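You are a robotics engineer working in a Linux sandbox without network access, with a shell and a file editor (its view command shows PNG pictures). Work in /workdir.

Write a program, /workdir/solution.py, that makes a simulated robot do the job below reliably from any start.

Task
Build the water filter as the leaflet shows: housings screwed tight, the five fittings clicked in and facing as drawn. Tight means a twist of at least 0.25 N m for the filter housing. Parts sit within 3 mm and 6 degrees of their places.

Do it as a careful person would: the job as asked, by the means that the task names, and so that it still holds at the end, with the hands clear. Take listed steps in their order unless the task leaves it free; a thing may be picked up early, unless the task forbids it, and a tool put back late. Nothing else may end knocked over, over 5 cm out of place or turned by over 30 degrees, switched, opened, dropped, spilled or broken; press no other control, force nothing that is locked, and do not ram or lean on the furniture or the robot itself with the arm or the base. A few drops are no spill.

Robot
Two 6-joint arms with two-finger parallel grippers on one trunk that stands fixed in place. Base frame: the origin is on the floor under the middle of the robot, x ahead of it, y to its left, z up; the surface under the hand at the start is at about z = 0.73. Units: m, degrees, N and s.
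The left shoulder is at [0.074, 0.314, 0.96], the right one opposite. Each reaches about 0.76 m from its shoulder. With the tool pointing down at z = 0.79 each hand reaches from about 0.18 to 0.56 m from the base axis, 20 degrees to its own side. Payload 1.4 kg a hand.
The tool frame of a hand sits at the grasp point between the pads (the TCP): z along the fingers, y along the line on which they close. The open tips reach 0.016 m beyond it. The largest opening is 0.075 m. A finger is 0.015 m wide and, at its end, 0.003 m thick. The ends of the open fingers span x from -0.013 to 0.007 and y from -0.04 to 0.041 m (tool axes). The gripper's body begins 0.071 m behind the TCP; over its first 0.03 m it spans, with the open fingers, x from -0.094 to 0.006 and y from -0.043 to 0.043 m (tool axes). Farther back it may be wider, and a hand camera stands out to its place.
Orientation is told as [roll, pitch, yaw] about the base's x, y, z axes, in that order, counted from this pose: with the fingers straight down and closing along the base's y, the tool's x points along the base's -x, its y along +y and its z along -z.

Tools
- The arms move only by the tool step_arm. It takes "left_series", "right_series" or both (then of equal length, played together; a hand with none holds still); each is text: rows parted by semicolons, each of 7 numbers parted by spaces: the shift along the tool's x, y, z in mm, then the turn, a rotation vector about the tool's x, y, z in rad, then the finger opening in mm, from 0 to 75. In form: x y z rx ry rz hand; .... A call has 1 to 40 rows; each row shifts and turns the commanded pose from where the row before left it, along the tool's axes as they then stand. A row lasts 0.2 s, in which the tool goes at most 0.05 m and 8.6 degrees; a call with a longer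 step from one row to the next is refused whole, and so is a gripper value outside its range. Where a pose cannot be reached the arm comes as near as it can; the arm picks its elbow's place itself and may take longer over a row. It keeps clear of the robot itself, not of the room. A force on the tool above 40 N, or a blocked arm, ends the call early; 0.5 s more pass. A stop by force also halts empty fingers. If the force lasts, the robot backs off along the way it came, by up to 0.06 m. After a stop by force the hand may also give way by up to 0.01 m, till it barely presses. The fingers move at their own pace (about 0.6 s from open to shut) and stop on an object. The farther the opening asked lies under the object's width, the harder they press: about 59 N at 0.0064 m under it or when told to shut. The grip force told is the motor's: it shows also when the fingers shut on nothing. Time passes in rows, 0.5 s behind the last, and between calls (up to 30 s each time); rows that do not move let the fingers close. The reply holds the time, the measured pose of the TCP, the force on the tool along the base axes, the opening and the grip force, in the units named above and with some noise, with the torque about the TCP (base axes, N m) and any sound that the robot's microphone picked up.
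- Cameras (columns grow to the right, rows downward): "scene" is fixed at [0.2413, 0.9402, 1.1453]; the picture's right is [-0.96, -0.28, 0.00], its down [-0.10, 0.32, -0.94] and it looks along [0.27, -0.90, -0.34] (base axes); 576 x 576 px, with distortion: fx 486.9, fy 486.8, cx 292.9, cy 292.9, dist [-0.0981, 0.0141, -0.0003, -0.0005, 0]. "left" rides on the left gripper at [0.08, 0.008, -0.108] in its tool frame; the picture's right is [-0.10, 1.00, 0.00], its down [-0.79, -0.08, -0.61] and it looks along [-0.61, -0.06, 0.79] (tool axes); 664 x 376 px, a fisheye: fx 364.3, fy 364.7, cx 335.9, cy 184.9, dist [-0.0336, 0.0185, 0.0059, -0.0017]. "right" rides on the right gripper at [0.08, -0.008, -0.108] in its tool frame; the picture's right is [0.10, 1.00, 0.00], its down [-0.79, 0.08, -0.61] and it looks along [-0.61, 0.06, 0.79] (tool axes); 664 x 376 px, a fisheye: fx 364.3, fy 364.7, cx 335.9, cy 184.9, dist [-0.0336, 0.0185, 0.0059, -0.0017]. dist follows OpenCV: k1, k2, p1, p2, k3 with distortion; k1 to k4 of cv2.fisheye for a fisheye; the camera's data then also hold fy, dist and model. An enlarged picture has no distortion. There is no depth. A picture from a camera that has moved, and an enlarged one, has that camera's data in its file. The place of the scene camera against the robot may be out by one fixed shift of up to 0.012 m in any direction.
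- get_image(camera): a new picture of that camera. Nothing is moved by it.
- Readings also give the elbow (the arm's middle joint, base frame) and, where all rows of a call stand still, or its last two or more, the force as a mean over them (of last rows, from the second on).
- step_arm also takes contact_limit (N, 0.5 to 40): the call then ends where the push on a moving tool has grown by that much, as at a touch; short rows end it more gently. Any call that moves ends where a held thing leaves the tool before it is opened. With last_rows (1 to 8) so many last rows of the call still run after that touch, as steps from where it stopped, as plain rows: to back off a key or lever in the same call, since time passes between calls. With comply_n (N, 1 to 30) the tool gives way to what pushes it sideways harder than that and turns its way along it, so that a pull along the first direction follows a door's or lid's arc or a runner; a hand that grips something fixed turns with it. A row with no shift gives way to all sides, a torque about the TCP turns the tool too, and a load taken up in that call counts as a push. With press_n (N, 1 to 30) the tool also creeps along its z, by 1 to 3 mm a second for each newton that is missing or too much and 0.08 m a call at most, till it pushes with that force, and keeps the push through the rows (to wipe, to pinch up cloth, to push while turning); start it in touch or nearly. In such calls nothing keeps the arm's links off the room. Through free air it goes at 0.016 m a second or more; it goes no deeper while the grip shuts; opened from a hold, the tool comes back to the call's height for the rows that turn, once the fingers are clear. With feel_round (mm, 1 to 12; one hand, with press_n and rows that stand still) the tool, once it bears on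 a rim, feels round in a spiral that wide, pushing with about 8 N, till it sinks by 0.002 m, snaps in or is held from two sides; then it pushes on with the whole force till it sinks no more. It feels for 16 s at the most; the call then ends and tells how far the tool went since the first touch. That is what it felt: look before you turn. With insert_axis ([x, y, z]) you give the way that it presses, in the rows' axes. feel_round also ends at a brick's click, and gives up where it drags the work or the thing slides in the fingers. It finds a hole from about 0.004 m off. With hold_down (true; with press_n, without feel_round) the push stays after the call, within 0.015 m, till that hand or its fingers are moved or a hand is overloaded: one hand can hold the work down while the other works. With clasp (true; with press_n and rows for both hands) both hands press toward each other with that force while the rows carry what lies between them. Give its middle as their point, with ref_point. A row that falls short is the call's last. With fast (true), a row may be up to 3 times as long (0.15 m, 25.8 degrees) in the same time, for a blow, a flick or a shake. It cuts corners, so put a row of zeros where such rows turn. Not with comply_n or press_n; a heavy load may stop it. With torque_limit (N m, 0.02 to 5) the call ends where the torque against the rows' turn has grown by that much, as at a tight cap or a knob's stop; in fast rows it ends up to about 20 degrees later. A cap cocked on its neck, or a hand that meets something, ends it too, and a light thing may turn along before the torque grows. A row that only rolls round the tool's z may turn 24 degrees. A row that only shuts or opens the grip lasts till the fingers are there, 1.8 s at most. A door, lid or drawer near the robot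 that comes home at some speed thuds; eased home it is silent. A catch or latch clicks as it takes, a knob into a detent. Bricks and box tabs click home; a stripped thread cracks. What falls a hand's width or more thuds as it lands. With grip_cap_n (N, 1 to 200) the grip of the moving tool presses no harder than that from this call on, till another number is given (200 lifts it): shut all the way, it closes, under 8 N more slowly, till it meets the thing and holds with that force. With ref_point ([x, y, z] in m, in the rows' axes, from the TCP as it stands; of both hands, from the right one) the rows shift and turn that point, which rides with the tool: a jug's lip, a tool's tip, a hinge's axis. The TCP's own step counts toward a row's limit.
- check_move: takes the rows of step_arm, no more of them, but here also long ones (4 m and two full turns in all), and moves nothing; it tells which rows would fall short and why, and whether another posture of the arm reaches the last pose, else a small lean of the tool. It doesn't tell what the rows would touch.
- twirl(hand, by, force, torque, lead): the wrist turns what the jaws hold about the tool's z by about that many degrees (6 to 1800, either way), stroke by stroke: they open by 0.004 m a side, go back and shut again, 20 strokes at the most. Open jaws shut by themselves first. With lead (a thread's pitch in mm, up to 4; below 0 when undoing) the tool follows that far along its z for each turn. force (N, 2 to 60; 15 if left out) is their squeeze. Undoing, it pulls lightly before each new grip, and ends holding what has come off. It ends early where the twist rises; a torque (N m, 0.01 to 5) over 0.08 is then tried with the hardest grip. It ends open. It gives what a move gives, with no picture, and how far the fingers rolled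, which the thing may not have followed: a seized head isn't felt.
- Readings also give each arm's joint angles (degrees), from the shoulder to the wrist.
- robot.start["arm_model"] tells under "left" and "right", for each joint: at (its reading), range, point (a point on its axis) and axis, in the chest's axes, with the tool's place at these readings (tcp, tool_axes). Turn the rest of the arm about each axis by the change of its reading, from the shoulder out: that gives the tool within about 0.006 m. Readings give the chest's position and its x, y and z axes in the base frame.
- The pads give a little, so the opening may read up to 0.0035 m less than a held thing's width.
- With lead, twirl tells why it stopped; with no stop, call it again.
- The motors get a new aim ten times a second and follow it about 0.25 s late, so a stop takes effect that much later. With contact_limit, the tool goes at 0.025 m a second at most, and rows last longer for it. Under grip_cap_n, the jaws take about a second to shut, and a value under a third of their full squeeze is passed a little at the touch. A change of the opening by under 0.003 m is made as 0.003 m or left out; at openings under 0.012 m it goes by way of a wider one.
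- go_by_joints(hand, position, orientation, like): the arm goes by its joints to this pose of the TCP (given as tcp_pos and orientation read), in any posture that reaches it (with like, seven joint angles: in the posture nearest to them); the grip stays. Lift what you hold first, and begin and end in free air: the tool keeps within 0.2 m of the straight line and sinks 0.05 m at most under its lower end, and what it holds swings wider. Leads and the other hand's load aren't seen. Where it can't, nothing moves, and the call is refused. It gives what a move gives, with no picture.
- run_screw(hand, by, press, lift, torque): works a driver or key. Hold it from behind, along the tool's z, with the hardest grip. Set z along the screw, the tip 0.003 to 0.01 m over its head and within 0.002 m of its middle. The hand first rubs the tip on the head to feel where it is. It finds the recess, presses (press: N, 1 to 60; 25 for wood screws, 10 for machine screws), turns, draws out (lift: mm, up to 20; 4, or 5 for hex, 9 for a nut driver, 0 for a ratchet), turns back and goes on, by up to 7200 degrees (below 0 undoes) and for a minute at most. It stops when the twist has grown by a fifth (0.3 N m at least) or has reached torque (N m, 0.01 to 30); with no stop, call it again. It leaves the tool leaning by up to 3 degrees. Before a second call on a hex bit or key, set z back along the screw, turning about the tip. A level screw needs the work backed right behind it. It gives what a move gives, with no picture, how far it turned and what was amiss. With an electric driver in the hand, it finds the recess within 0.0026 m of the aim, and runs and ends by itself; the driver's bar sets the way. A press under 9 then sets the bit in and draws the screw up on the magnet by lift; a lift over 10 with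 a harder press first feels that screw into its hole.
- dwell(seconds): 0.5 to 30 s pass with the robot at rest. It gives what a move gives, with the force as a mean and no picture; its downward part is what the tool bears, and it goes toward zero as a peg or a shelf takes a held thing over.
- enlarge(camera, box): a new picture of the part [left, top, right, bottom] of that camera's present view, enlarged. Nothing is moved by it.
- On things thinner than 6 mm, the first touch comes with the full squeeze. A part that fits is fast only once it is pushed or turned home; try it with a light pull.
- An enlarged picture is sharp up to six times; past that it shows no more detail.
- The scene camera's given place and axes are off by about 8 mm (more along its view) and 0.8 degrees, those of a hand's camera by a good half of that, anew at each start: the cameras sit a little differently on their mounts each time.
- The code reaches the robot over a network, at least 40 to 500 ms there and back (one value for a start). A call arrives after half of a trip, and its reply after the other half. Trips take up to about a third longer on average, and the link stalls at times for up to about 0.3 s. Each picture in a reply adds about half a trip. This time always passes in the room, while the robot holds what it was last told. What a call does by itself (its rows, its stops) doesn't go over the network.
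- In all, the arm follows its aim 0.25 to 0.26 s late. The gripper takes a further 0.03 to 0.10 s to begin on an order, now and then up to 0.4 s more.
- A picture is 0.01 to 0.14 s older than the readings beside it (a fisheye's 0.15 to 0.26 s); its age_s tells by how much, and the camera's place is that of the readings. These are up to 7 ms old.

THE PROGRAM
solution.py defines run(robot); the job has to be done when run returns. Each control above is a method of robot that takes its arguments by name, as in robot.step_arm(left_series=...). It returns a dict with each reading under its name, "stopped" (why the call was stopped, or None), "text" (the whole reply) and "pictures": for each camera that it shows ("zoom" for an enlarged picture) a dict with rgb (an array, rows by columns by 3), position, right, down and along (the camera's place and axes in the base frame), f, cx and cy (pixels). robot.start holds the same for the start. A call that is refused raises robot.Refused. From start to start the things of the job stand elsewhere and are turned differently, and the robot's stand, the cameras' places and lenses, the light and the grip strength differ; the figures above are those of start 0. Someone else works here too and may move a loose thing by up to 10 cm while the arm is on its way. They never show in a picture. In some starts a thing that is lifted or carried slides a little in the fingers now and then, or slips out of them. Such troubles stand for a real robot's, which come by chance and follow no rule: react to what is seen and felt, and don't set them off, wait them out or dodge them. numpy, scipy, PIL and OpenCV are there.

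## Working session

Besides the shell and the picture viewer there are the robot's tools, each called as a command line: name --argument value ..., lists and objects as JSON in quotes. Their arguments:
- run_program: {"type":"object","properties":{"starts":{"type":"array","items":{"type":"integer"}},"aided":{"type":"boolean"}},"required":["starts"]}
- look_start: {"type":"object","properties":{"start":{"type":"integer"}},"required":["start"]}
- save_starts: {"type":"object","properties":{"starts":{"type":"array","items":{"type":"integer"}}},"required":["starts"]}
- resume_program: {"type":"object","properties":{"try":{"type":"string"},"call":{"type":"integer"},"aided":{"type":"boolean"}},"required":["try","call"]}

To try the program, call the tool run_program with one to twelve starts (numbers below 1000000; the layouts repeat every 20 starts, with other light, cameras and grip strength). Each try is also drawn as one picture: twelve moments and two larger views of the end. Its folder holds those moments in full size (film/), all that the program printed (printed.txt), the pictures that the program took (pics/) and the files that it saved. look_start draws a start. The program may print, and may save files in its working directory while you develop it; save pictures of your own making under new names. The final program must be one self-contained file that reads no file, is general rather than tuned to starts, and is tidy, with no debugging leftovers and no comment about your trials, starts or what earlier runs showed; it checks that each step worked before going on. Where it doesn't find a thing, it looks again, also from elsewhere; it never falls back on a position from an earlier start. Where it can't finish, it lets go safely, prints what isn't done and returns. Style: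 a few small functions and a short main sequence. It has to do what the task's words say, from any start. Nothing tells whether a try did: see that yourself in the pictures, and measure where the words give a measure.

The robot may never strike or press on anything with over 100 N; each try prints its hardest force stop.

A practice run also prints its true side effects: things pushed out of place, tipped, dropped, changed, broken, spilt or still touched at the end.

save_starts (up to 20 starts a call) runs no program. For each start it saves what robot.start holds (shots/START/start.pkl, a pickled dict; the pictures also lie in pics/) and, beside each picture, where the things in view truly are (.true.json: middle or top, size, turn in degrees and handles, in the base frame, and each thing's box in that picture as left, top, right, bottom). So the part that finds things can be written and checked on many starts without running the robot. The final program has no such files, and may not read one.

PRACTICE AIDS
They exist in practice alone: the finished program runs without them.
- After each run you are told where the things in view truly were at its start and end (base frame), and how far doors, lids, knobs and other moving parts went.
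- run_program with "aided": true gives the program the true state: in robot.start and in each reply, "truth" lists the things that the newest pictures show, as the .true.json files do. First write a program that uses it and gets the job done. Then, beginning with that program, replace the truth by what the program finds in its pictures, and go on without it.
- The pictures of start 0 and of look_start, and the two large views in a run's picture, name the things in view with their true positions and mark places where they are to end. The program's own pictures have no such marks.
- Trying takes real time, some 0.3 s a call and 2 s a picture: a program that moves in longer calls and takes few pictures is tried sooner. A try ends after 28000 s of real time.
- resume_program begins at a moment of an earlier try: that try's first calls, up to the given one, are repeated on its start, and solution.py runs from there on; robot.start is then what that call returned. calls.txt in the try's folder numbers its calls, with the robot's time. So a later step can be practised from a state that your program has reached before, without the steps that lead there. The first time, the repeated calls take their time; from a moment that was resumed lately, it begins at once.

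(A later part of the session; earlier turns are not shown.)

```bash
cd /workdir; cat src/s2.py src/s3.py
```

```text
# ---------------------------------------------------------------- the robot's build

CHEST = frame((0, 0, 960))
DOWNWARD = frame(turn=(0, 180, 0))
LINKS = [((20, 0, 0), (0, 1, 0)), ((0, 0, 264), (0, 1, 0)), ((-60, 0, 245), (0, 1, 0))]
JOINT_LOW, JOINT_HIGH = np.array([-148, -88, 30, -88, 2, -118]), np.array([173, 118, 175, 88, 178, 118])
CAMERA_MOUNT = {"left": frame((80, 7.8, -107), (-28.42, -31.37, 91.75)),
                "right": frame((79.9, -7.8, -107.7), (-30.57, -27.72, 81.1))}
FINGER_BACK = [(5.9, 3.14, 12.4), (6.0, 5.06, 1.4), (6.0, 7.37, -11.6), (6.8, 13.94, -29.6), (6.8, 21.5, -47.6)]
FINGER_FRONT = [(-12.7, 0.77, 10.4), (-22.1, 0.77, -1.6), (-29.6, 0.77, -13.6), (-37.1, 0.77, -25.6)]
FINGERTIP, HAND_MIDDLE = np.array([3.8, 0, 18.2]), (-44, 0, -110)
OPEN = 75


def hand_pose(position, lean=0, heading=0, roll=0):
    """A tool pose with the fingers leaning from straight down toward the heading."""
    return frame(position, (0, 0, heading)) @ frame(turn=(roll, 0, 0)) @ frame(turn=(0, -lean, 0)) @ DOWNWARD


@lru_cache
def gripper(width):
    """The hand's shape in its tool frame, with the edges of the fingers that its own camera sees."""
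    shape = Shape().lump(corners_of((-94, -43, -200), (6, 43, -62)))
    for side in (1, -1):
        def placed(points):
            return (np.array(points) + (0, width / 2, 0)) * (1, side, 1)
        for curve in (FINGER_BACK, FINGER_FRONT)[:1 + (width > 30)]:
            for a, b in zip(placed(curve), placed(curve)[1:]):
                shape.line(a, b, 2.5)
        shape.line(*placed([(3.8, 0.5, 18.2), (3.8, 2, 18.2)]), 0.5)
        knuckle = [(6, 0, -12), (-29, 0, -12), (6, 7.5, -12), (-29, 5, -12)]
        shape.lump(placed(knuckle + [(6, 0, 16), (-9, 0, 16), (6, 3, 16), (-9, 3, 16)]))
        shape.lump(placed(knuckle + [(6, 0, -66), (-66, 0, -66), (6, 28, -66), (-66, 20, -66)]))
    return shape


CAMERA_CORNERS = corners_of((68, -24, -134), (102, 24, -100))
CAMERA_BODY = Shape().lump(np.vstack([CAMERA_CORNERS, corners_of((0, -15, -190), (6, 15, -130))]))
HAND_SKIN = np.vstack([gripper(OPEN).skin, CAMERA_BODY.skin])


def chain(joints, side):
    """The TCP's pose in the chest's frame at six joint angles, with each joint's axis and a point on it."""
    links = [((60, 300 * side, 0), (0, 0, -side)), *LINKS, ((0, 0, 73.5), (-side, 0, 0)), ((0, 0, 0), (0, 0, -side))]
    pose, axes, points = np.eye(4), [], []
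    for (offset, axis), angle in zip(links, joints - np.array([0, 0, 0, 0, 90, 0])):
        pose = pose @ frame(offset, np.multiply(axis, angle))
        axes.append(pose[:3, :3] @ axis)
        points.append(pose[:3, 3])
    return pose @ frame((44.1, 0, 166.8)), np.array(axes), np.array(points)


def solve_joints(pose, side):
    """The joint angles, elbow up, for a TCP pose in the chest's frame; beyond its reach the arm is stretched out."""
    wrist = carry(pose, (-44.1, 0, -166.8)) - (60, 300 * side, 0)
    swing = np.degrees(np.arctan2(wrist[1], wrist[0]))
    into = frame(turn=(0, 0, -swing))
    pitch, bend, spin = Rotation.from_matrix((into @ pose)[:3, :3]).as_euler("YXZ", degrees=True)
    out, _, up = carry(into, wrist) - (20, 0, 0) - carry(frame(turn=(0, pitch, 0)), (0, 0, 73.5))
    upper, fore = 264, np.hypot(60, 245)
    span = np.clip(np.hypot(out, up), upper - fore + 0.01, upper + fore - 0.01)
    shoulder = np.degrees(np.arctan2(out, up) - np.arccos((upper ** 2 + span ** 2 - fore ** 2) / (2 * upper * span)))
    elbow = np.degrees(np.arccos((span ** 2 - upper ** 2 - fore ** 2) / (2 * upper * fore)) + np.arctan2(60, 245))
    flex = (pitch - shoulder - elbow + 180) % 360 - 180
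    return np.array([-side * swing, shoulder, elbow, flex, 90 - side * bend, -side * spin])


def levers(joints, side, point=(0, 0, 0)):
    """The lever that a downward force on a point of the tool has about each joint."""
    pose, axes, points = chain(joints, side)
    return (np.cross(carry(pose, point) - points, (0, 0, -1)) * axes).sum(1)


def weight_levers(joints, side):
    return levers(joints, side, HAND_MIDDLE) / 300


# ---------------------------------------------------------------- one arm

# What is unknown of an arm: where it stands against the filter's base (6), its joints' zeros (6), their sag (6)
# and a local rest (6). Until the base is found, it is thought of as in the middle of the robot's reach.
ERROR_MEAN = np.r_[-520, 0, -775, 0, -0.7, 0, np.zeros(6), 0, 0.1, 0.7, 1.3, 0.2, 0, np.zeros(6)]
ERROR_SPREAD = np.r_[25, 40, 8, 0.4, 0.4, 4, 0.6, 0.6, 0.7, 3.5, 2, 2, 0.01, 0.4, 0.5, 0.6, 0.3, 0.01, np.full(6, 0.13)]
BACKLASH, GIVE = np.array([0.17, 0, 0, 0.03, 0.04, 0.04]), np.array([0.06, 0.06, 0.06, 0, 0, 0])
FRICTION = np.array([0.42, 0.98, 0.55, 0.55, 0.38, 0.4])
RUN_UP = np.array([0.9, 1, 1, 1, 1.2, 1])
SMALLEST_TURN = np.array([0.04, 0.04, 0.05, 0.07, 0.08, 0.1])
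STIFFNESS = 1000 * np.radians([80, 80, 80, 10, 10, 10])  # N mm for each degree
MOST_STRAIN = 28  # a joint that lags farther behind its aim counts as blocked


def leeway(joints):
    """How far the joint nearest to one of its limits is from it."""
    return min(*(joints - JOINT_LOW), *(JOINT_HIGH - joints))


def halted(reply):
    """Why a call ended early or fell short, if it did."""
    return reply.get("stopped") or next((note for key, note in reply.items() if "out of reach" in key), None)


class Stopped(Trouble):
    """A move ended early."""


class Arm:
    """Moves a hand to true poses: it keeps an estimate of the readings' errors and of the joints' friction."""

    def __init__(self, robot, name, sounds):
        self.robot, self.name, self.side, self.sounds = robot, name, 1 if name == "left" else -1, sounds
        self.mount, self.lens = CAMERA_MOUNT[name], robot.start["pictures"][name]
        self.errors, self.doubt = ERROR_MEAN.copy(), np.diag(ERROR_SPREAD ** 2)
        self.bias, self.friction = np.zeros(6), FRICTION
        self.joints = self.aim = np.delete(robot.start[f"{name}_joint angles"], 2)
        self.command, self.opening = chain(self.aim, self.side)[0], OPEN
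        self.adrift, self.placed = True, False
        self.read(robot.start)

    def ask(self, control, **arguments):
        """Call one of the robot's controls, and note what is heard of catches that take or let go."""
        reply = control(**arguments)
        self.sounds.extend(re.findall("snap|pop", reply.get("heard", "")))
        return reply

    def read(self, reply):
        told = frame(np.multiply(reply[f"{self.name}_tcp_pos"], 1000))
        told[:3, :3] = Rotation.from_euler("xyz", reply[f"{self.name}_orientation"], degrees=True).as_matrix()
        motors = solve_joints(inverse(CHEST) @ told @ DOWNWARD, self.side)
        if halted(reply):
            self.aim, self.command, self.adrift = motors, chain(motors, self.side)[0], True
        self.lead = self.aim - self.bias - motors
        self.joints = motors - GIVE * self.lead - BACKLASH * np.tanh(self.lead / 0.2)
        self.weight = weight_levers(self.joints, self.side)
        self.width, self.reply = 1000 * reply[f"{self.name}_width"], reply

    def forget(self, angle):
        """The local part of the errors fades as the joints turn."""
        keep = np.r_[np.ones(18), np.full(6, np.exp(-0.15 - angle / 25))]
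        self.errors = self.errors * keep
        self.doubt = self.doubt * np.outer(keep, keep) + np.diag((1 - keep ** 2) * ERROR_SPREAD ** 2)

    def true_joints(self, errors):
        _, zeros, sag, rest = errors.reshape(4, 6)
        return self.joints + zeros + rest + sag * self.weight

    def pose_with(self, errors):
        return nudged(CHEST, errors[:6]) @ chain(self.true_joints(errors), self.side)[0]

    @property
    def pose(self):
        return self.pose_with(self.errors)

    def own(self, pose):
        """A pose that is given in the robot's own frame."""
        return nudged(CHEST, self.errors[:6]) @ inverse(CHEST) @ pose

    def joints_for(self, goal):
        stand, zeros, sag, rest = self.errors.reshape(4, 6)
        joints = plain = solve_joints(inverse(nudged(CHEST, stand)) @ goal, self.side) - zeros - rest
        for _ in range(2):
            joints = plain - sag * weight_levers(joints, self.side)
        return joints

    def path(self, poses, pace):
        return [self.joints_for(pose) for pose in along(poses, pace)]

    def drive(self, aims, rest=2, **options):
        """Send the motors through these joint aims, a row for each, and then let them rest."""
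        rows = []
        for aim in aims:
            for pose in along([self.command, chain(aim, self.side)[0]], 40):
                row = between(np.eye(4), inverse(self.command) @ pose)
                shift, turn = row[:3].round(1), np.radians(row[3:]).round(4)
                rows.append(" ".join(f"{value:.4f}" for value in (*shift, *turn, self.opening)))
                self.command = self.command @ frame(shift, np.degrees(turn))
            self.aim = aim
        rows += [f"0 0 0 0 0 0 {self.opening:.1f}"] * rest
        for first in range(0, len(rows), 40):
            reply = self.ask(self.robot.step_arm, **{f"{self.name}_series": ";".join(rows[first:][:40])}, **options)
            if halted(reply):
                break
        self.read(reply)
        if halted(reply):
            raise Stopped(f"the {self.name} arm was held up ({halted(reply)})")

    def follow(self, path, free=True):
        """Go through these joint angles, leading each joint by its friction. In free air the lead is learned,
        and the motors are eased at the end so that nothing creeps."""
        last, ways, aims = self.joints, np.zeros(6), []
        self.forget(np.abs(path[-1] - last).max())
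        for joints in path:
            moves = np.abs(joints - last) > SMALLEST_TURN
            ways = np.where(moves, np.sign(joints - last), ways)
            aims = aims or [last + self.bias + 0.9 * ways * self.friction]
            last = np.where(moves, joints, last)
            aims.append(last + self.bias + ways * self.friction)
        self.drive(aims + [aims[-1]] * 2 + [last + self.bias] * free, rest=0)
        if free:
            surprise = np.clip(last - self.joints, -0.8, 0.8) * np.abs(ways)
            self.bias = self.bias + 0.25 * surprise
            self.friction = np.clip(self.friction + 0.06 * ways * surprise, 0.5 * FRICTION, 2 * FRICTION)

    def move(self, *goals, pace=25, free=True):
        self.follow(self.path([self.pose, *goals], pace) or [self.joints], free)

    def lower(self, goal, height=12):
        """Come down onto a pose in free air. Joints stick and jump over small angles, so each is given a run-up."""
        top = raised(goal, height)
        down = [self.joints_for(top), *self.path([top, goal], max(3.1, height / 10))]
        travel = down[-1] - down[0]
        ways = np.where(np.abs(travel) > 0.3, np.sign(travel), 1)
        extra = ways * np.maximum(RUN_UP - ways * travel, 0)
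        path = self.path([self.pose, top], 12)[:-1]
        path += [joints - extra * left for joints, left in zip(down, np.linspace(1, 0, len(down)))]
        self.follow(path)

    def settle(self, goal, allowed, height=12):
        """Come down onto a pose again and again, till the hand stops within the allowed distances of it."""
        for attempt in range(10):
            self.lower(goal, 10 if attempt else height)
            if np.linalg.norm(between(goal, self.pose)[:3] / allowed) < 1 + attempt / 8:
                break

    def strain(self, point, force):
        """How far the motors' aims must lead for the hand to put this force on a point."""
        _, axes, points = chain(self.true_joints(self.errors), self.side)
        into = inverse(nudged(CHEST, self.errors[:6]))
        return (np.cross(carry(into, point) - points, into[:3, :3] @ force) * axes).sum(1) / STIFFNESS

    def rub(self, pose, point, offsets, force):
        """Slide a point that the hand holds through these offsets from a pose, bearing down on it lightly."""
        last, aims = self.joints_for(frame(offsets[0]) @ pose), []
        for offset, step in zip(offsets[1:], np.diff(offsets, axis=0)):
            joints = self.joints_for(frame(offset) @ pose)
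            drag = 0.5 * step / np.linalg.norm(step) - (0, 0, 1)
            lead = 0.8 * self.friction * np.clip((joints - last) / SMALLEST_TURN, -1, 1)
            aims.append(joints + self.bias + lead + self.strain(point, force * drag))
            last = joints
        self.drive(aims, rest=0)

    def push(self, pose, point, force):
        """From a pose in touch, press down on a point and let off again."""
        start, lead = self.joints_for(pose) + self.bias, self.strain(point, (0, 0, -force))
        full = start + lead * min(1, MOST_STRAIN / np.abs(lead).max())
        with suppress(Stopped):
            self.drive([*np.linspace(start, full, 6)[1:], full, *np.linspace(full, start, 5)[1:]], rest=0)
        self.ease()

    def ease(self):
        """Take the strain off the motors where the hand stands."""
        for _ in range(3):
            before = self.joints
            self.drive(np.linspace(self.aim, self.joints + self.bias, 4)[1:], rest=1)
            if np.abs(self.joints - before).max() < 0.3:
                break

    def reset_aim(self):
        """Set the motors' aim afresh, a little higher up in free air: after a stop it is not known exactly."""
        aim = self.joints_for(raised(self.pose, 5))
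        command = chain(aim, self.side)[0]
        told = CHEST @ command @ DOWNWARD
        angles = Rotation.from_matrix(told[:3, :3]).as_euler("xyz", degrees=True)
        with suppress(self.robot.Refused):
            reply = self.ask(self.robot.go_by_joints, hand=self.name, position=(told[:3, 3] / 1000).tolist(),
                             orientation=angles.tolist(), like=np.insert(aim, 2, 0).tolist())
            self.aim, self.command, self.adrift = aim, command, False
            self.read(reply)
            self.drive([])

    def grip(self, opening, force=200):
        self.opening = opening
        self.drive([], rest=7, grip_cap_n=force)

    def picture(self):
        return Picture(self.ask(self.robot.get_image, camera=self.name)["pictures"][self.name], self.pose @ self.mount)

    def find_mount(self):
        """Measure how the camera sits on the hand, from the fingers in its picture."""
        picture, hand = self.picture(), gripper(round(self.width, 1))
        edges, steps = picture.visible(hand, self.pose), grid(*[(12, 1.5)] * 3, *[(0, 1)] * 3)

        def seen(step):
            return [inverse(nudged(CAMERA_MOUNT[self.name], step))]
        best = steps[edge_scores(picture, edges, np.array([seen(step)[0] for step in steps]), 3).argmax()]
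        step, _, met = fit([(picture, edges)], seen, np.diag([3.3] * 3 + [0.27] * 3) ** 2, best)
        self.mount = inverse(seen(step)[0])
        return share_of(met)


# ---------------------------------------------------------------- the parts

COLLARS = [frame((34.5, y, 0)) for y in (85, 0, -85)]
PORTS = [frame((-45.5, y, 0)) for y in (122, 60, 0, -60, -122)]
BOARD = -30
HEADINGS = range(-90, 91, 10)

# Colours: the logarithms of red and of blue over green, how far off they may be, and the range of brightness.
ANY, BLACK, GREY = (0, 0, 9, 0, 256), (0, -0.05, 0.3, 0, 90), (0, -0.03, 0.2, 100, 256)
BLUE, GREEN, RED = (-0.45, 0.42, 0.38, 0, 256), (-0.7, -0.45, 0.38, 0, 256), (0.9, -0.1, 0.48, 0, 256)
YELLOW, ORANGE, CREAM = (0.1, -0.9, 0.38, 0, 256), (0.48, -0.96, 0.4, 0, 256), (0.08, -0.25, 0.3, 100, 256)

# How far a part may lie from where it is thought to be: shifts and turns, in the hand's axes if it is held.
ROUGH = (5, 5, 0.5, 0.2, 0.2, 4)
STANDING = (1.2, 1.2, 0.5, 0.2, 0.2, 2)
HELD = (2, 0.7, 2, 1, 1.2, 1)
LOOSELY_HELD = (2, 0.7, 2, 3, 2, 3)
SEATED = (0.4, 0.4, 1.5, 0.8, 0.8, 5)
FIXED = (0.001,) * 6


def base_shape():
    shape = Shape().box((-77.5, -145, -26.5), (77.5, 145, 0), 5)
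    for at in PORTS:
        shape.circle(6.2, 0, at)
    for at in COLLARS:
        shape.turned([(22.85, 0), (22.85, 13.5)], 19.3, at).turned([(5.4, 0), (5.4, 22.5), (3.9, 24)], at=at)
        shape.loop(carry(at, [(-49.8, -27.2, 0), (-37.6, -27.2, 0), (-37.6, 27.2, 0), (-49.8, 27.2, 0)]))
    return shape


def brace_shape():
    shape = Shape().box((-14, -105, 0), (14, 105, 12))
    for y in (-85, 0, 85):
        shape.circle(6.8, 12, frame((0, y, 0)))
    return shape


def fitting(*profile):
    """A fitting's round body on its stem."""
    return Shape().turned([(5.6, -14), (5.6, 0)]).turned(profile)


def tap_shape():
    shape = fitting((9.5, 0), (9.5, 22))
    bend = [(0, 31 * (np.cos(angle) - 1), 106 + 30 * np.sin(angle)) for angle in np.linspace(0, np.pi, 9)]
    pipe = np.array([(0, 0, 22), *bend, (0, -62, 94.5)])
    for start, way in zip(pipe, np.diff(pipe, axis=0)):
        at = frame(start, (np.degrees(np.arctan2(-way[1], way[2])), 0, 0))
        shape.turned([(5.95, 0), (5.95, np.linalg.norm(way))], at=at, rims=False)
    return shape.circle(5.95, 0, frame(pipe[-1]))


def elbow_shape():
    nozzle = [(7.2, 10), (7.2, 24.1), (7.8, 24.1), (7.8, 28.9)]
    return fitting((9.8, 0), (9.8, 30)).turned(nozzle, at=frame((0, 0, 21.6), (-90, 0, 0)))


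@dataclass(eq=False)
class Kind:
    """Heights are those of a part's own origin, counted from the base's top."""
    shape: Shape
    paint: tuple = ANY  # its colour
    spot: tuple = (0, 0, 15)  # a point that shows this colour
    turns: tuple = (0,)  # the ways it may face
    stands: float = -14  # where it waits
    mouth: float = 14  # where it meets its socket
    seat: float = 0  # where it ends
    depth: float = 4  # how far it has to sink from the mouth to be surely in
    grips: tuple = ()  # where the TCP may go, seen along the hand's heading
    leans: tuple = ()
    headings: range = HEADINGS
    width: float = 0  # between the pads
    gape: float = 20  # how much wider the fingers come
    squeeze: float = 40
    held: tuple = HELD
    push: float = 0  # how hard its stem may have to be pushed into its port
    in_port: "Kind" = None  # how it is gripped once it stands in its port, if not in the same way


BASE = Kind(base_shape(), turns=range(-30, 31, 5), stands=0)
RING = Kind(Shape().turned([(28.9, 0.7), (28.9, 4.6)], 23.4), stands=-22, mouth=13.5, grips=[(-5, 26, 18.2)],
            leans=(28, 32, 36), headings=range(-10, 11, 10), width=5, gape=13, squeeze=20, held=LOOSELY_HELD)
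CARTRIDGE = Kind(Shape().turned([(17.1, 0), (17.1, 6.3), (17.1, 84.7), (17.1, 91.2), (5.2, 91.2), (5.2, 101)]),
                 spot=(0, 0, 50), stands=BOARD, mouth=24, depth=3,
                 grips=[(-4, 0, 64)], leans=(28, 34, 40), width=34, squeeze=25)
CAP = Kind(Shape().turned([(20, 0), (20, 10.7), (17, 15.2)]), GREEN, (0, 0, 10), stands=BOARD, mouth=102, seat=91.5,
           depth=3, grips=[(-6, 0, 17.5)], leans=(28, 34, 40), width=40, squeeze=20)
HOUSING = Kind(Shape().turned([(27.35, 0), (27.35, 114), (20, 118.4), (5.7, 118.4), (5.7, 132)]), BLUE, (0, 0, 70),
               stands=BOARD, mouth=14.5, seat=5, depth=1.3,
               grips=[(-3, 0, z) for z in (60, 78, 94)], leans=(47, 55, 62, 69), width=54.5)
BRACE = Kind(brace_shape(), GREY, (0, 42, 12), range(-90, 90, 10), stands=BOARD, mouth=137, seat=123.4, depth=3,
             grips=[(-42, 0, 17)], leans=(35, 40, 45), headings=range(-90, 91, 180), width=28, squeeze=60)
GAUGE = Kind(fitting((18.5, 9.1), (18.5, 24.7)).circle(16.9, 24.7), GREY, (6, 6, 25),
             grips=[(-4, 0, 24)], leans=(35, 40, 45, 50), width=37, push=30)
DRAIN = Kind(fitting((10.92, 0.6), (10.92, 17.3), (9.6, 18.3)), RED,
             grips=[(-8, 0, 19)], leans=(30, 35, 40, 45), width=21.6, push=34)
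VALVE = Kind(fitting((10.5, 0), (10.5, 8.5)).box((-5.1, -18.5, 9.2), (5.1, 18.5, 23.8), 2.5), YELLOW, (0, 0, 20),
             range(-90, 90, 30), grips=[(-5, 0, 24)], leans=(30, 35, 40, 45), headings=range(1), width=37, push=34)
ELBOW = Kind(elbow_shape(), GREY, (0, 0, 24), range(-180, 180, 30),
             grips=[(-9, 0, 22)], leans=(42, 45, 48), headings=range(77, 78), width=19.6, push=4)
ELBOW.in_port = replace(ELBOW, grips=[(-4, 9.5, 24)], leans=(30, 35, 40, 45), headings=range(1), width=38.7, push=34)
TAP = Kind(tap_shape(), turns=range(-180, 180, 15), grips=[(-5, 0, 42)], leans=(55, 58), headings=range(-30, 1, 10),
           width=11.5, squeeze=50, held=LOOSELY_HELD, push=38)
SPOUT = replace(TAP, grips=[(-56, 0, 122)], leans=(25, 30, 35, 40, 45), headings=range(90, 91), gape=45, squeeze=200,
                push=0, in_port=TAP)


class Part:
    """A thing of the job. Its place is told against the base, or against the hand that holds it."""

    def __init__(self, name, kind, socket=None, place=None):
        self.name, self.kind, self.shape, self.socket = name, kind, kind.shape, socket
        self.hand, self.place, self.spread, self.share, self.home = None, place, STANDING, 0, None

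    @property
    def goal(self):
        return raised(self.socket, self.kind.seat)

    @property
    def pose(self):
        return self.hand.pose @ self.place if self.hand else self.place

    def pass_to(self, hand, spread):
        pose = self.pose
        self.hand, self.place, self.spread = hand, inverse(hand.pose) @ pose if hand else pose, spread

    def edges_in(self, picture, blockers, pose=None):
        """The edges that it shows; a stem is hidden unless it is held."""
        edges = picture.visible(self.shape, self.pose if pose is None else pose, blockers)
        return edges if self.hand or self.kind is BASE else edges[edges[:, 2] > -0.1]

    def moved(self, step):
        """Its place after a small step. A held part turns about the pads; a round one shows no turn of its own."""
        place = frame(step[:3], step[3:]) @ self.place if self.hand else nudged(self.place, step)
        return place if len(self.kind.turns) > 1 else turned_by(place, -yaw_of(inverse(self.place) @ place))
```

```bash
cd /workdir; cat src/s4.py src/s6.py
```

```text
# ---------------------------------------------------------------- the bench


NARROW, WIDE = (10, 8, 6, 4, 3, 2), (24, 20, 16, 12, 9, 6, 4, 3, 2)
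# What may be wrong when the models do not fit a picture, and by how much each has to mend the fit to be believed.
SUSPECTS = {"nothing": 0, "depth": 0.03, "place": 0.2, "arms": 0.1}


class Bench:
    """What is known of the base, the parts and the two hands."""

    def __init__(self, robot):
        self.sounds = []
        self.left, self.right = self.arms = Arm(robot, "left", self.sounds), Arm(robot, "right", self.sounds)
        self.base, self.parts = Part("base", BASE, place=np.eye(4)), []
        self.base.spread = FIXED
        self.berth = 215  # how far apart the hands' middles are kept

    def blockers(self, but, viewer):
        """All that may hide a part from an arm's camera."""
        things = [(part.shape, part.pose, 1) for part in [self.base, *self.parts] if part is not but]
        things += [(gripper(round(arm.width)), arm.pose, 2) for arm in self.arms]
        return things + [(CAMERA_BODY, self.other(viewer).pose, 2)]

    def snapshot(self):
        return [(thing, vars(thing).copy()) for thing in (*self.arms, self.base, *self.parts)]

    @staticmethod
    def restore(snapshot):
        for thing, values in snapshot:
            vars(thing).update(values)

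    def observe(self, arms, parts=()):
        """Take a picture with each arm, and fit the arms' errors and the parts' places to them all at once.
        Each part, the base too, is left with the share of its edges that were met."""
        pictures, parts = [arm.picture() for arm in arms], [self.base, *parts]
        before, tries, expected, misfits = self.snapshot(), [], 20, []
        for suspect, handicap in SUSPECTS.items():
            self.restore(before)
            trials = [(part, self.shifts(part, suspect, len(arms))) for part in parts if part.hand or part in misfits]
            moved = [self.find_shift(arms, pictures, part, shifts) for part, shifts in trials if len(shifts)]
            if suspect in ("depth", "place") and not any(moved):
                continue
            for arm in arms * (suspect == "arms"):
                arm.doubt = arm.doubt + np.diag(np.r_[4, 4, 0, 0, 0, 1, np.zeros(12), np.full(6, 0.3)] ** 2)
            start = np.zeros(24 * len(arms) + 6 * len(parts))
            if suspect == "arms":
                start[:24 * len(arms)] = np.ravel([self.best_guess(*view) for view in zip(arms, pictures)])
            met = self.match(arms, pictures, parts, NARROW, start)
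            hits, count = met[min(1, len(parts) - 1)::len(parts)].sum(0)
            expected, misfits = max(expected, count), [part for part in parts if part.share < 0.45]
            tries.append((share_of(met) + (1.5 * hits - 0.5 * count) / expected - handicap, self.snapshot()))
            if all(hit > (0.65 if len(parts) > 1 else 0.85) * count for hit, count in met if count > 15):
                break
        self.restore(max(tries, key=lambda entry: entry[0])[1])
        shares = [part.share for part in parts]
        if max(shares) < 0.45:
            self.restore(before)
        for part, share in zip(parts, shares):
            part.share = share
        for arm, picture in zip(arms, pictures):
            picture.pose, picture.blockers = arm.pose @ arm.mount, [(gripper(round(arm.width)), arm.pose, 2)]
        return pictures

    def shifts(self, part, suspect, views):
        """Where to look for a part that does not fit. If it stands, it may be a little aside. If it is held,
        it may have slid down, and its own hand's camera is a poor judge of how far away it is."""
        if suspect == "place" and part.hand:
            return np.outer(range(0, 46, 3), (0, 0, -1))
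        if suspect == "place" and part.spread == STANDING:
            return grid((8, 2), (8, 2), (0, 1))
        if suspect == "depth" and part.hand and views > 1:
            sight = part.pose[:3, 3] - (part.hand.pose @ part.hand.mount)[:3, 3]
            return np.outer(range(-18, 19, 2), sight / np.linalg.norm(sight))
        return []

    def find_shift(self, arms, pictures, part, shifts):
        """Move a part by that one of the shifts which suits the pictures best, and tell whether it has moved."""
        poses, scores = [frame(shift) @ part.pose for shift in shifts], 0
        for arm, picture in zip(arms, pictures):
            picture.pose, blockers = arm.pose @ arm.mount, self.blockers(part, arm)
            sets = [part.edges_in(picture, blockers, pose) for pose in poses]
            sets = sets if shifts[:, :2].any() else [edges[np.abs(edges[:, 5]) < 0.5] for edges in sets]
            scores += np.array([edge_scores(picture, edges, (inverse(picture.pose) @ pose)[None], 3)[0]
                                * min(len(edges), 30) ** 0.5 if len(edges) else 0 for edges, pose in zip(sets, poses)])
        best = scores.argmax()
        part.place = inverse(part.hand.pose) @ poses[best] if part.hand else poses[best]
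        return shifts[best].any()

    def best_guess(self, arm, picture):
        """Of many likely changes to an arm's errors, the one with which the base suits its picture best."""
        steps = np.random.default_rng(0).multivariate_normal(np.zeros(24), arm.doubt, 600) * np.c_[0:1:600j] ** 0.2
        picture.pose = arm.pose @ arm.mount
        edges = self.base.edges_in(picture, self.blockers(self.base, arm))
        seen = inverse([arm.pose_with(arm.errors + step) @ arm.mount for step in steps])
        return steps[edge_scores(picture, edges[::1 + len(edges) // 200], seen, 3).argmax() if len(edges) > 20 else 0]

    def match(self, arms, pictures, parts, reaches, start=None):
        errors, places = [arm.errors for arm in arms], [part.place for part in parts]
        cuts = np.cumsum([24] * len(arms) + [6] * len(parts))
        doubt = block_diag(*[arm.doubt for arm in arms], *[np.diag(part.spread) ** 2 for part in parts])

        def apply(x):
            steps = np.split(x, cuts)
            for arm, error, step in zip(arms, errors, steps):
                arm.errors = error + step
            for part, place, step in zip(parts, places, steps[len(arms):]):
                part.place = place
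                part.place = part.moved(step)
            for arm, picture in zip(arms, pictures):
                picture.pose = arm.pose @ arm.mount
            poses = [part.pose for part in parts]
            return [inverse(picture.pose) @ pose for picture in pictures for pose in poses]
        x = np.zeros(len(doubt)) if start is None else start
        for stage in (reaches, (3, 2, 2)):
            apply(x)
            sights = [(picture, part.edges_in(picture, self.blockers(part, arm)))
                      for arm, picture in zip(arms, pictures) for part in parts]
            x, rest, met = fit(sights, apply, doubt, x, stage)
        apply(x)
        for arm, cut in zip(arms, cuts):
            arm.doubt = rest[cut - 24:cut, cut - 24:cut]
        for k, part in enumerate(parts):
            part.share = share_of(met[k::len(parts)])
        return met

    def clicked(self):
        """Whether the fitting that is being put in has been heard to click, and not to pop out since."""
        return self.sounds[-1:] == ["snap"]

    def other(self, arm):
        return self.right if arm is self.left else self.left

    def load(self, arm):
        return [part for part in self.parts if part.hand is arm]

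    def beneath(self, part):
        """The other parts that have been put on this part's socket."""
        return [other for other in self.parts
                if other is not part and np.linalg.norm(other.pose[:2, 3] - part.socket[:2, 3]) < 10]

    def cloud(self, but=(), hands=()):
        """Points on all that is in the way, with hands at these poses."""
        points = [carry(part.pose, part.shape.skin) for part in [self.base, *self.parts] if part not in but]
        return np.vstack(points + [carry(pose, HAND_SKIN) for pose in hands])

    def surroundings(self, but, places):
        """The cloud for working at these places, without what the part there stands on."""
        cloud = self.cloud(but)
        for place in places:
            offset = cloud - place[:3, 3]
            cloud = cloud[(offset[:, 2] > 1) | (np.linalg.norm(offset, axis=1) > 60)]
        return cloud

    def room(self, pose, cloud, width, load=()):
        """How near a hand at this pose, and the parts it holds, come to the points of the cloud or the board."""
        points = carry(inverse(pose), cloud)
        points = points[np.all(np.abs(points - (0, 0, -60)) < (140, 140, 180), axis=1)]
        solids = [(gripper(round(width)), np.eye(4)), (CAMERA_BODY, np.eye(4))]
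        solids += [(part.shape, part.place) for part in load]
        gaps = [shape.distances(carry(inverse(at), points)).min(initial=99) for shape, at in solids]
        lows = [carry(pose, CAMERA_CORNERS)] + [carry(pose @ part.place, part.shape.edges[:, :3]) for part in load]
        return min(*gaps, np.vstack(lows)[:, 2].min() - BOARD)

    def comfort(self, arm, poses, cloud, width, push=0):
        """A mark for working at these poses: up to 0 where the joints and the hand have room to spare."""
        joints = [arm.joints_for(pose) for pose in poses]
        spare = min(map(leeway, joints))
        if spare < 2:
            return -np.inf
        room = min(self.room(pose, cloud, width) for pose in poses)
        twist = max(abs(angles[4] - 90) + abs(angles[5]) for angles in joints)
        strain = push * np.abs(levers(joints[0], arm.side) / STIFFNESS).max()
        faults = (40 - spare) / 8, (16 - room) / 3, twist / 50, abs(joints[0][0]) / 25, (strain - 22) / 2
        return -sum(max(0, fault) ** 2 for fault in faults)

    def travel(self, arm, goal):
        """Take the hand to a pose over and round whatever is in the way."""
        if arm.adrift:
            arm.reset_aim()
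        start, load, width = arm.pose, self.load(arm), max(arm.width, arm.opening)
        cloud = self.cloud(load, [self.other(arm).pose])
        least = min(20, *(self.room(pose, cloud, width, load) - 2 for pose in (start, goal)))
        spare = min(4, *(leeway(arm.joints_for(pose)) - 1 for pose in (start, goal)))
        low = min(start[2, 3], goal[2, 3])
        for rise, back in sorted(itertools.product(range(0, 241, 20), range(0, 201, 40)), key=sum):
            ends = [frame((-back, 0, max(0, low + rise - pose[2, 3]))) @ pose for pose in (start, goal)]
            route = [start, *ends, goal]
            if all(leeway(joints) > max(0, spare) for joints in arm.path(route, 40)) and all(
                    self.room(pose, cloud, width, load) > least for pose in along(route, 12)):
                return arm.move(*route[1:])
        raise Trouble(f"no free way for the {arm.name} hand")

    def watch(self, part, pose, hands):
        """Take the free hand to where its camera has a good second view of a part that the other hand brings to
        a pose, clear of all the poses that this hand is to take, of which the first is the one to be watched."""
        arm, target = self.other(part.hand), carry(pose, (0, 0, 10))
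        cloud, picture, views = self.cloud([], hands), Picture(arm.lens, None), []
        first = target - carry(hands[0] @ part.hand.mount, (0, 0, 0))
        things = [(thing.shape, thing.pose, 1) for thing in self.parts if not thing.hand]
        things += [(gripper(round(part.hand.width)), hands[0], 2), (CAMERA_BODY, hands[0], 2)]
        for lean, heading, distance in itertools.product((0, 20, 40), range(-100, 101, 10), range(210, 411, 50)):
            view = hand_pose((0, 0, 0), lean, heading)
            view = frame(target - carry(view @ arm.mount, (0, 0, distance))) @ view
            apart = min(np.linalg.norm(carry(view, HAND_MIDDLE) - carry(hand, HAND_MIDDLE)) for hand in hands)
            if leeway(arm.joints_for(view)) > 15 and apart > self.berth and self.room(view, cloud, OPEN) > 32:
                picture.pose, blockers = view @ arm.mount, things + [(gripper(OPEN), view, 2)]
                seen = len(picture.visible(part.shape, pose, blockers))
                base = len(picture.visible(BASE.shape, self.base.pose, blockers + [(part.shape, pose, 1)]))
                across = np.linalg.norm(np.cross(first, picture.pose[:3, 2]))
                views.append((seen * base ** 0.5 * across ** 2 / distance, view))
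        if not views:
            return []
        arm.opening = OPEN
        try:
            self.travel(arm, max(views, key=lambda entry: entry[0])[1])
        except Stopped:
            self.berth += 25
            self.park(arm)
            return self.watch(part, pose, hands)
        return [arm]

    def park(self, arm):
        rest = arm.own(hand_pose((300, 440 * arm.side, 980), 10, 10 * arm.side))
        if np.linalg.norm(between(rest, arm.pose)[:3]) > 50:
            self.travel(arm, rest)


# ---------------------------------------------------------------- taking and leaving


class Missing(Trouble):
    """A part is not where it was thought to be."""


def backed(pose, distance=45):
    """The hand's pose a little above this one and drawn back along the fingers."""
    return raised(pose, 10) @ frame((0, 0, -distance))


def carried_to(part, pose):
    """The hand's pose that brings the part it holds to this pose."""
    return pose @ inverse(part.place)


def height_over(part, pose):
    return part.pose[2, 3] - pose[2, 3]


@dataclass
class Hold:
    """A way to take a part, and how far round from its socket's axes the part is then set down."""
    arm: Arm
    grasp: np.ndarray
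    spin: float
    mark: float


def choose_hold(bench, part, goal, rise, spin_cost=0, roll=0):
    """The most comfortable way to take a part and to bring it down onto the goal from a height."""
    kind, start, holds = part.kind, upright(part.pose), []
    cloud, width = bench.surroundings([part, *bench.beneath(part)], [start, goal]), min(OPEN, kind.width + 16)
    for arm, grip, lean in itertools.product(bench.arms, kind.grips, kind.leans):
        def grasp(heading, roll=0):
            return frame(turn=(0, 0, heading)) @ frame(turn=(roll, 0, 0)) @ hand_pose(grip, lean)

        def marks(headings, poses_for, push=0):
            return {heading: bench.comfort(arm, poses_for(heading), cloud, width, push) for heading in headings}
        takes = marks(kind.headings, lambda heading: [start @ grasp(heading), backed(start @ grasp(heading))])
        if max(takes.values()) > -np.inf:
            sets = marks(HEADINGS if spin_cost < np.inf else kind.headings, lambda heading: [
                raised(goal, share * rise) @ grasp(heading, share * roll) for share in (0, 0.5, 1)], kind.push)
            for first, last in itertools.product(takes, sets):
                mark = takes[first] + sets[last] - (spin_cost if last != first else 0)
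                holds.append(Hold(arm, grasp(first), last - first, mark))
    if all(hold.mark == -np.inf for hold in holds):
        raise Trouble(f"the {part.name} is out of reach")
    return max(holds, key=lambda hold: hold.mark)


def grips(arm, kind):
    return abs(arm.width - kind.width) < 2.5 + 0.08 * kind.width


def check_grip(part):
    """Make sure that the fingers are still shut on the part."""
    if not grips(part.hand, part.kind):
        part.pass_to(None, STANDING)
        raise Missing(f"the {part.name} is not in the fingers")


def seize(bench, part, hold):
    """Shut the hand on a part."""
    arm, kind = hold.arm, part.kind
    bench.park(bench.other(arm))
    arm.opening = min(OPEN, kind.width + kind.gape)
    bench.travel(arm, backed(upright(part.pose) @ hold.grasp))
    bench.observe([arm], [part])
    if part.share < 0.4:
        raise Missing(f"the {part.name} is not where it was")
    arm.settle(upright(part.pose) @ hold.grasp, (2, 2, 1 if kind is RING else 2), 10)
    arm.grip(0, kind.squeeze)
    arm.drive([], 3)
    part.pass_to(arm, kind.held)
    if kind is not RING:
        part.place[1, 3] = inverse(hold.grasp)[1, 3]
    part.home = upright(part.pose)
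    check_grip(part)


def take(bench, part, hold):
    """Lift a part, and measure how it lies in the fingers."""
    seize(bench, part, hold)
    arm, gripped = hold.arm, part.place
    arm.move(raised(arm.pose, 20), pace=4)
    arm.move(raised(arm.pose, 20), pace=8)
    check_grip(part)
    bench.observe([arm], [part])
    if height_over(part, part.home) < 15:
        raise Trouble(f"the {part.name} does not come up")
    if np.linalg.norm(between(gripped, part.place)[:3]) > 10:
        raise Trouble(f"the {part.name} has slid in the fingers")


def leave(bench, part, pose, spread=SEATED):
    """Let go of a part that rests at about this pose, draw the hand back and look at it."""
    arm = part.hand
    arm.ease()
    part.hand, part.place, part.spread = None, pose, spread
    arm.grip(min(OPEN, part.kind.width + 14))
    arm.move(raised(arm.pose, 10), backed(arm.pose), pace=8)
    bench.observe([arm], [part])


def zigzag(arm, reach):
    """Points that sweep a patch from side to side. They work toward the shoulder: the other way, the wrist digs in."""
    count = np.arange(12 * reach + 7)
    points = np.c_[reach - count / 6, reach * np.sin(np.pi * count / 3 + 0.5), 0 * count]
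    return carry(frame(turn=(0, 0, -arm.side * arm.joints[0])), points)


def enter(bench, part, mouth, arms, marks=()):
    """Bring a held part down into its socket, which it meets at the pose mouth, by sliding it about on the rim.
    A stem catches in its hole rather than drops, so it is tried with a light push every so often."""
    arm = part.hand
    for reach in (0.5, 2.5, 2.5, 3.5, 2.5, 3.5, 5, 3.5, 5):
        arm.lower(carried_to(part, raised(mouth, 8)), 10)
        check_grip(part)
        bench.observe(arms, [part, *marks])
        offsets = zigzag(arm, reach)
        arm.settle(frame(offsets[0]) @ carried_to(part, raised(mouth, 2.5)), (1.3, 1.3, 2), 8)
        for first in range(0, len(offsets) - 1, 12):
            arm.rub(carried_to(part, raised(mouth, -1.5)), mouth[:3, 3], offsets[first:first + 13], 2.5)
            if part.kind.push:
                arm.push(raised(arm.pose, -5), mouth[:3, 3], 4)
            if height_over(part, mouth) < -part.kind.depth:
                return arm.ease()
        arm.ease()
        arm.move(raised(arm.pose, 10), pace=4)
    raise Trouble(f"the {part.name} does not go in")


def bring(bench, part, goal, marks=(), watched=True, over=22):
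    """Carry a held part to a height over the mouth of its socket and start it into it."""
    arm, mouth = part.hand, raised(goal, part.kind.mouth - part.kind.seat)
    hands = [carried_to(part, raised(mouth, z)) for z in (8, over / 2, over)] + [carried_to(part, goal)]
    bench.travel(arm, carried_to(part, raised(mouth, over)))
    arms = [arm] + (bench.watch(part, raised(mouth, 8), hands + [backed(hands[-1])]) if watched else [])
    check_grip(part)
    bench.observe(arms, [part, *marks])
    if over > 40:
        arm.settle(carried_to(part, raised(mouth, over - 20)), (1.5, 1.5, 3), 16)
        arm.move(carried_to(part, raised(mouth, 26)), pace=5)
        bench.observe(arms, [part, *marks])
    enter(bench, part, mouth, arms, marks)


def sink(part, goal):
    """Let a part down in its socket as far as it goes."""
    arm = part.hand
    arm.move(carried_to(part, raised(goal, -3)), pace=3, free=False)
    for force in (4, 8):
        if height_over(part, goal) > 2.5:
            check_grip(part)
            arm.push(carried_to(part, goal), goal[:3, 3], force)


def check_seated(part):
    if part.share < 0.45 or abs(height_over(part, part.goal)) > 2.5:
        raise Trouble(f"the {part.name} is not seated")


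def put_back(bench, part):
    """Stand a held part where it was taken from."""
    arm = part.hand
    arm.ease()
    if np.linalg.norm(between(part.home, part.pose)[:3]) > 15:
        arm.move(raised(arm.pose, 20), pace=5)
        bench.travel(arm, carried_to(part, raised(part.home, 25)))
        bench.observe([arm], [part])
        if part.kind.push:
            enter(bench, part, raised(part.home, part.kind.mouth), [arm])
        else:
            arm.settle(carried_to(part, raised(part.home, 4)), (1.3, 1.3, 2), 20)
    sink(part, part.home)
    leave(bench, part, part.home, STANDING)
```

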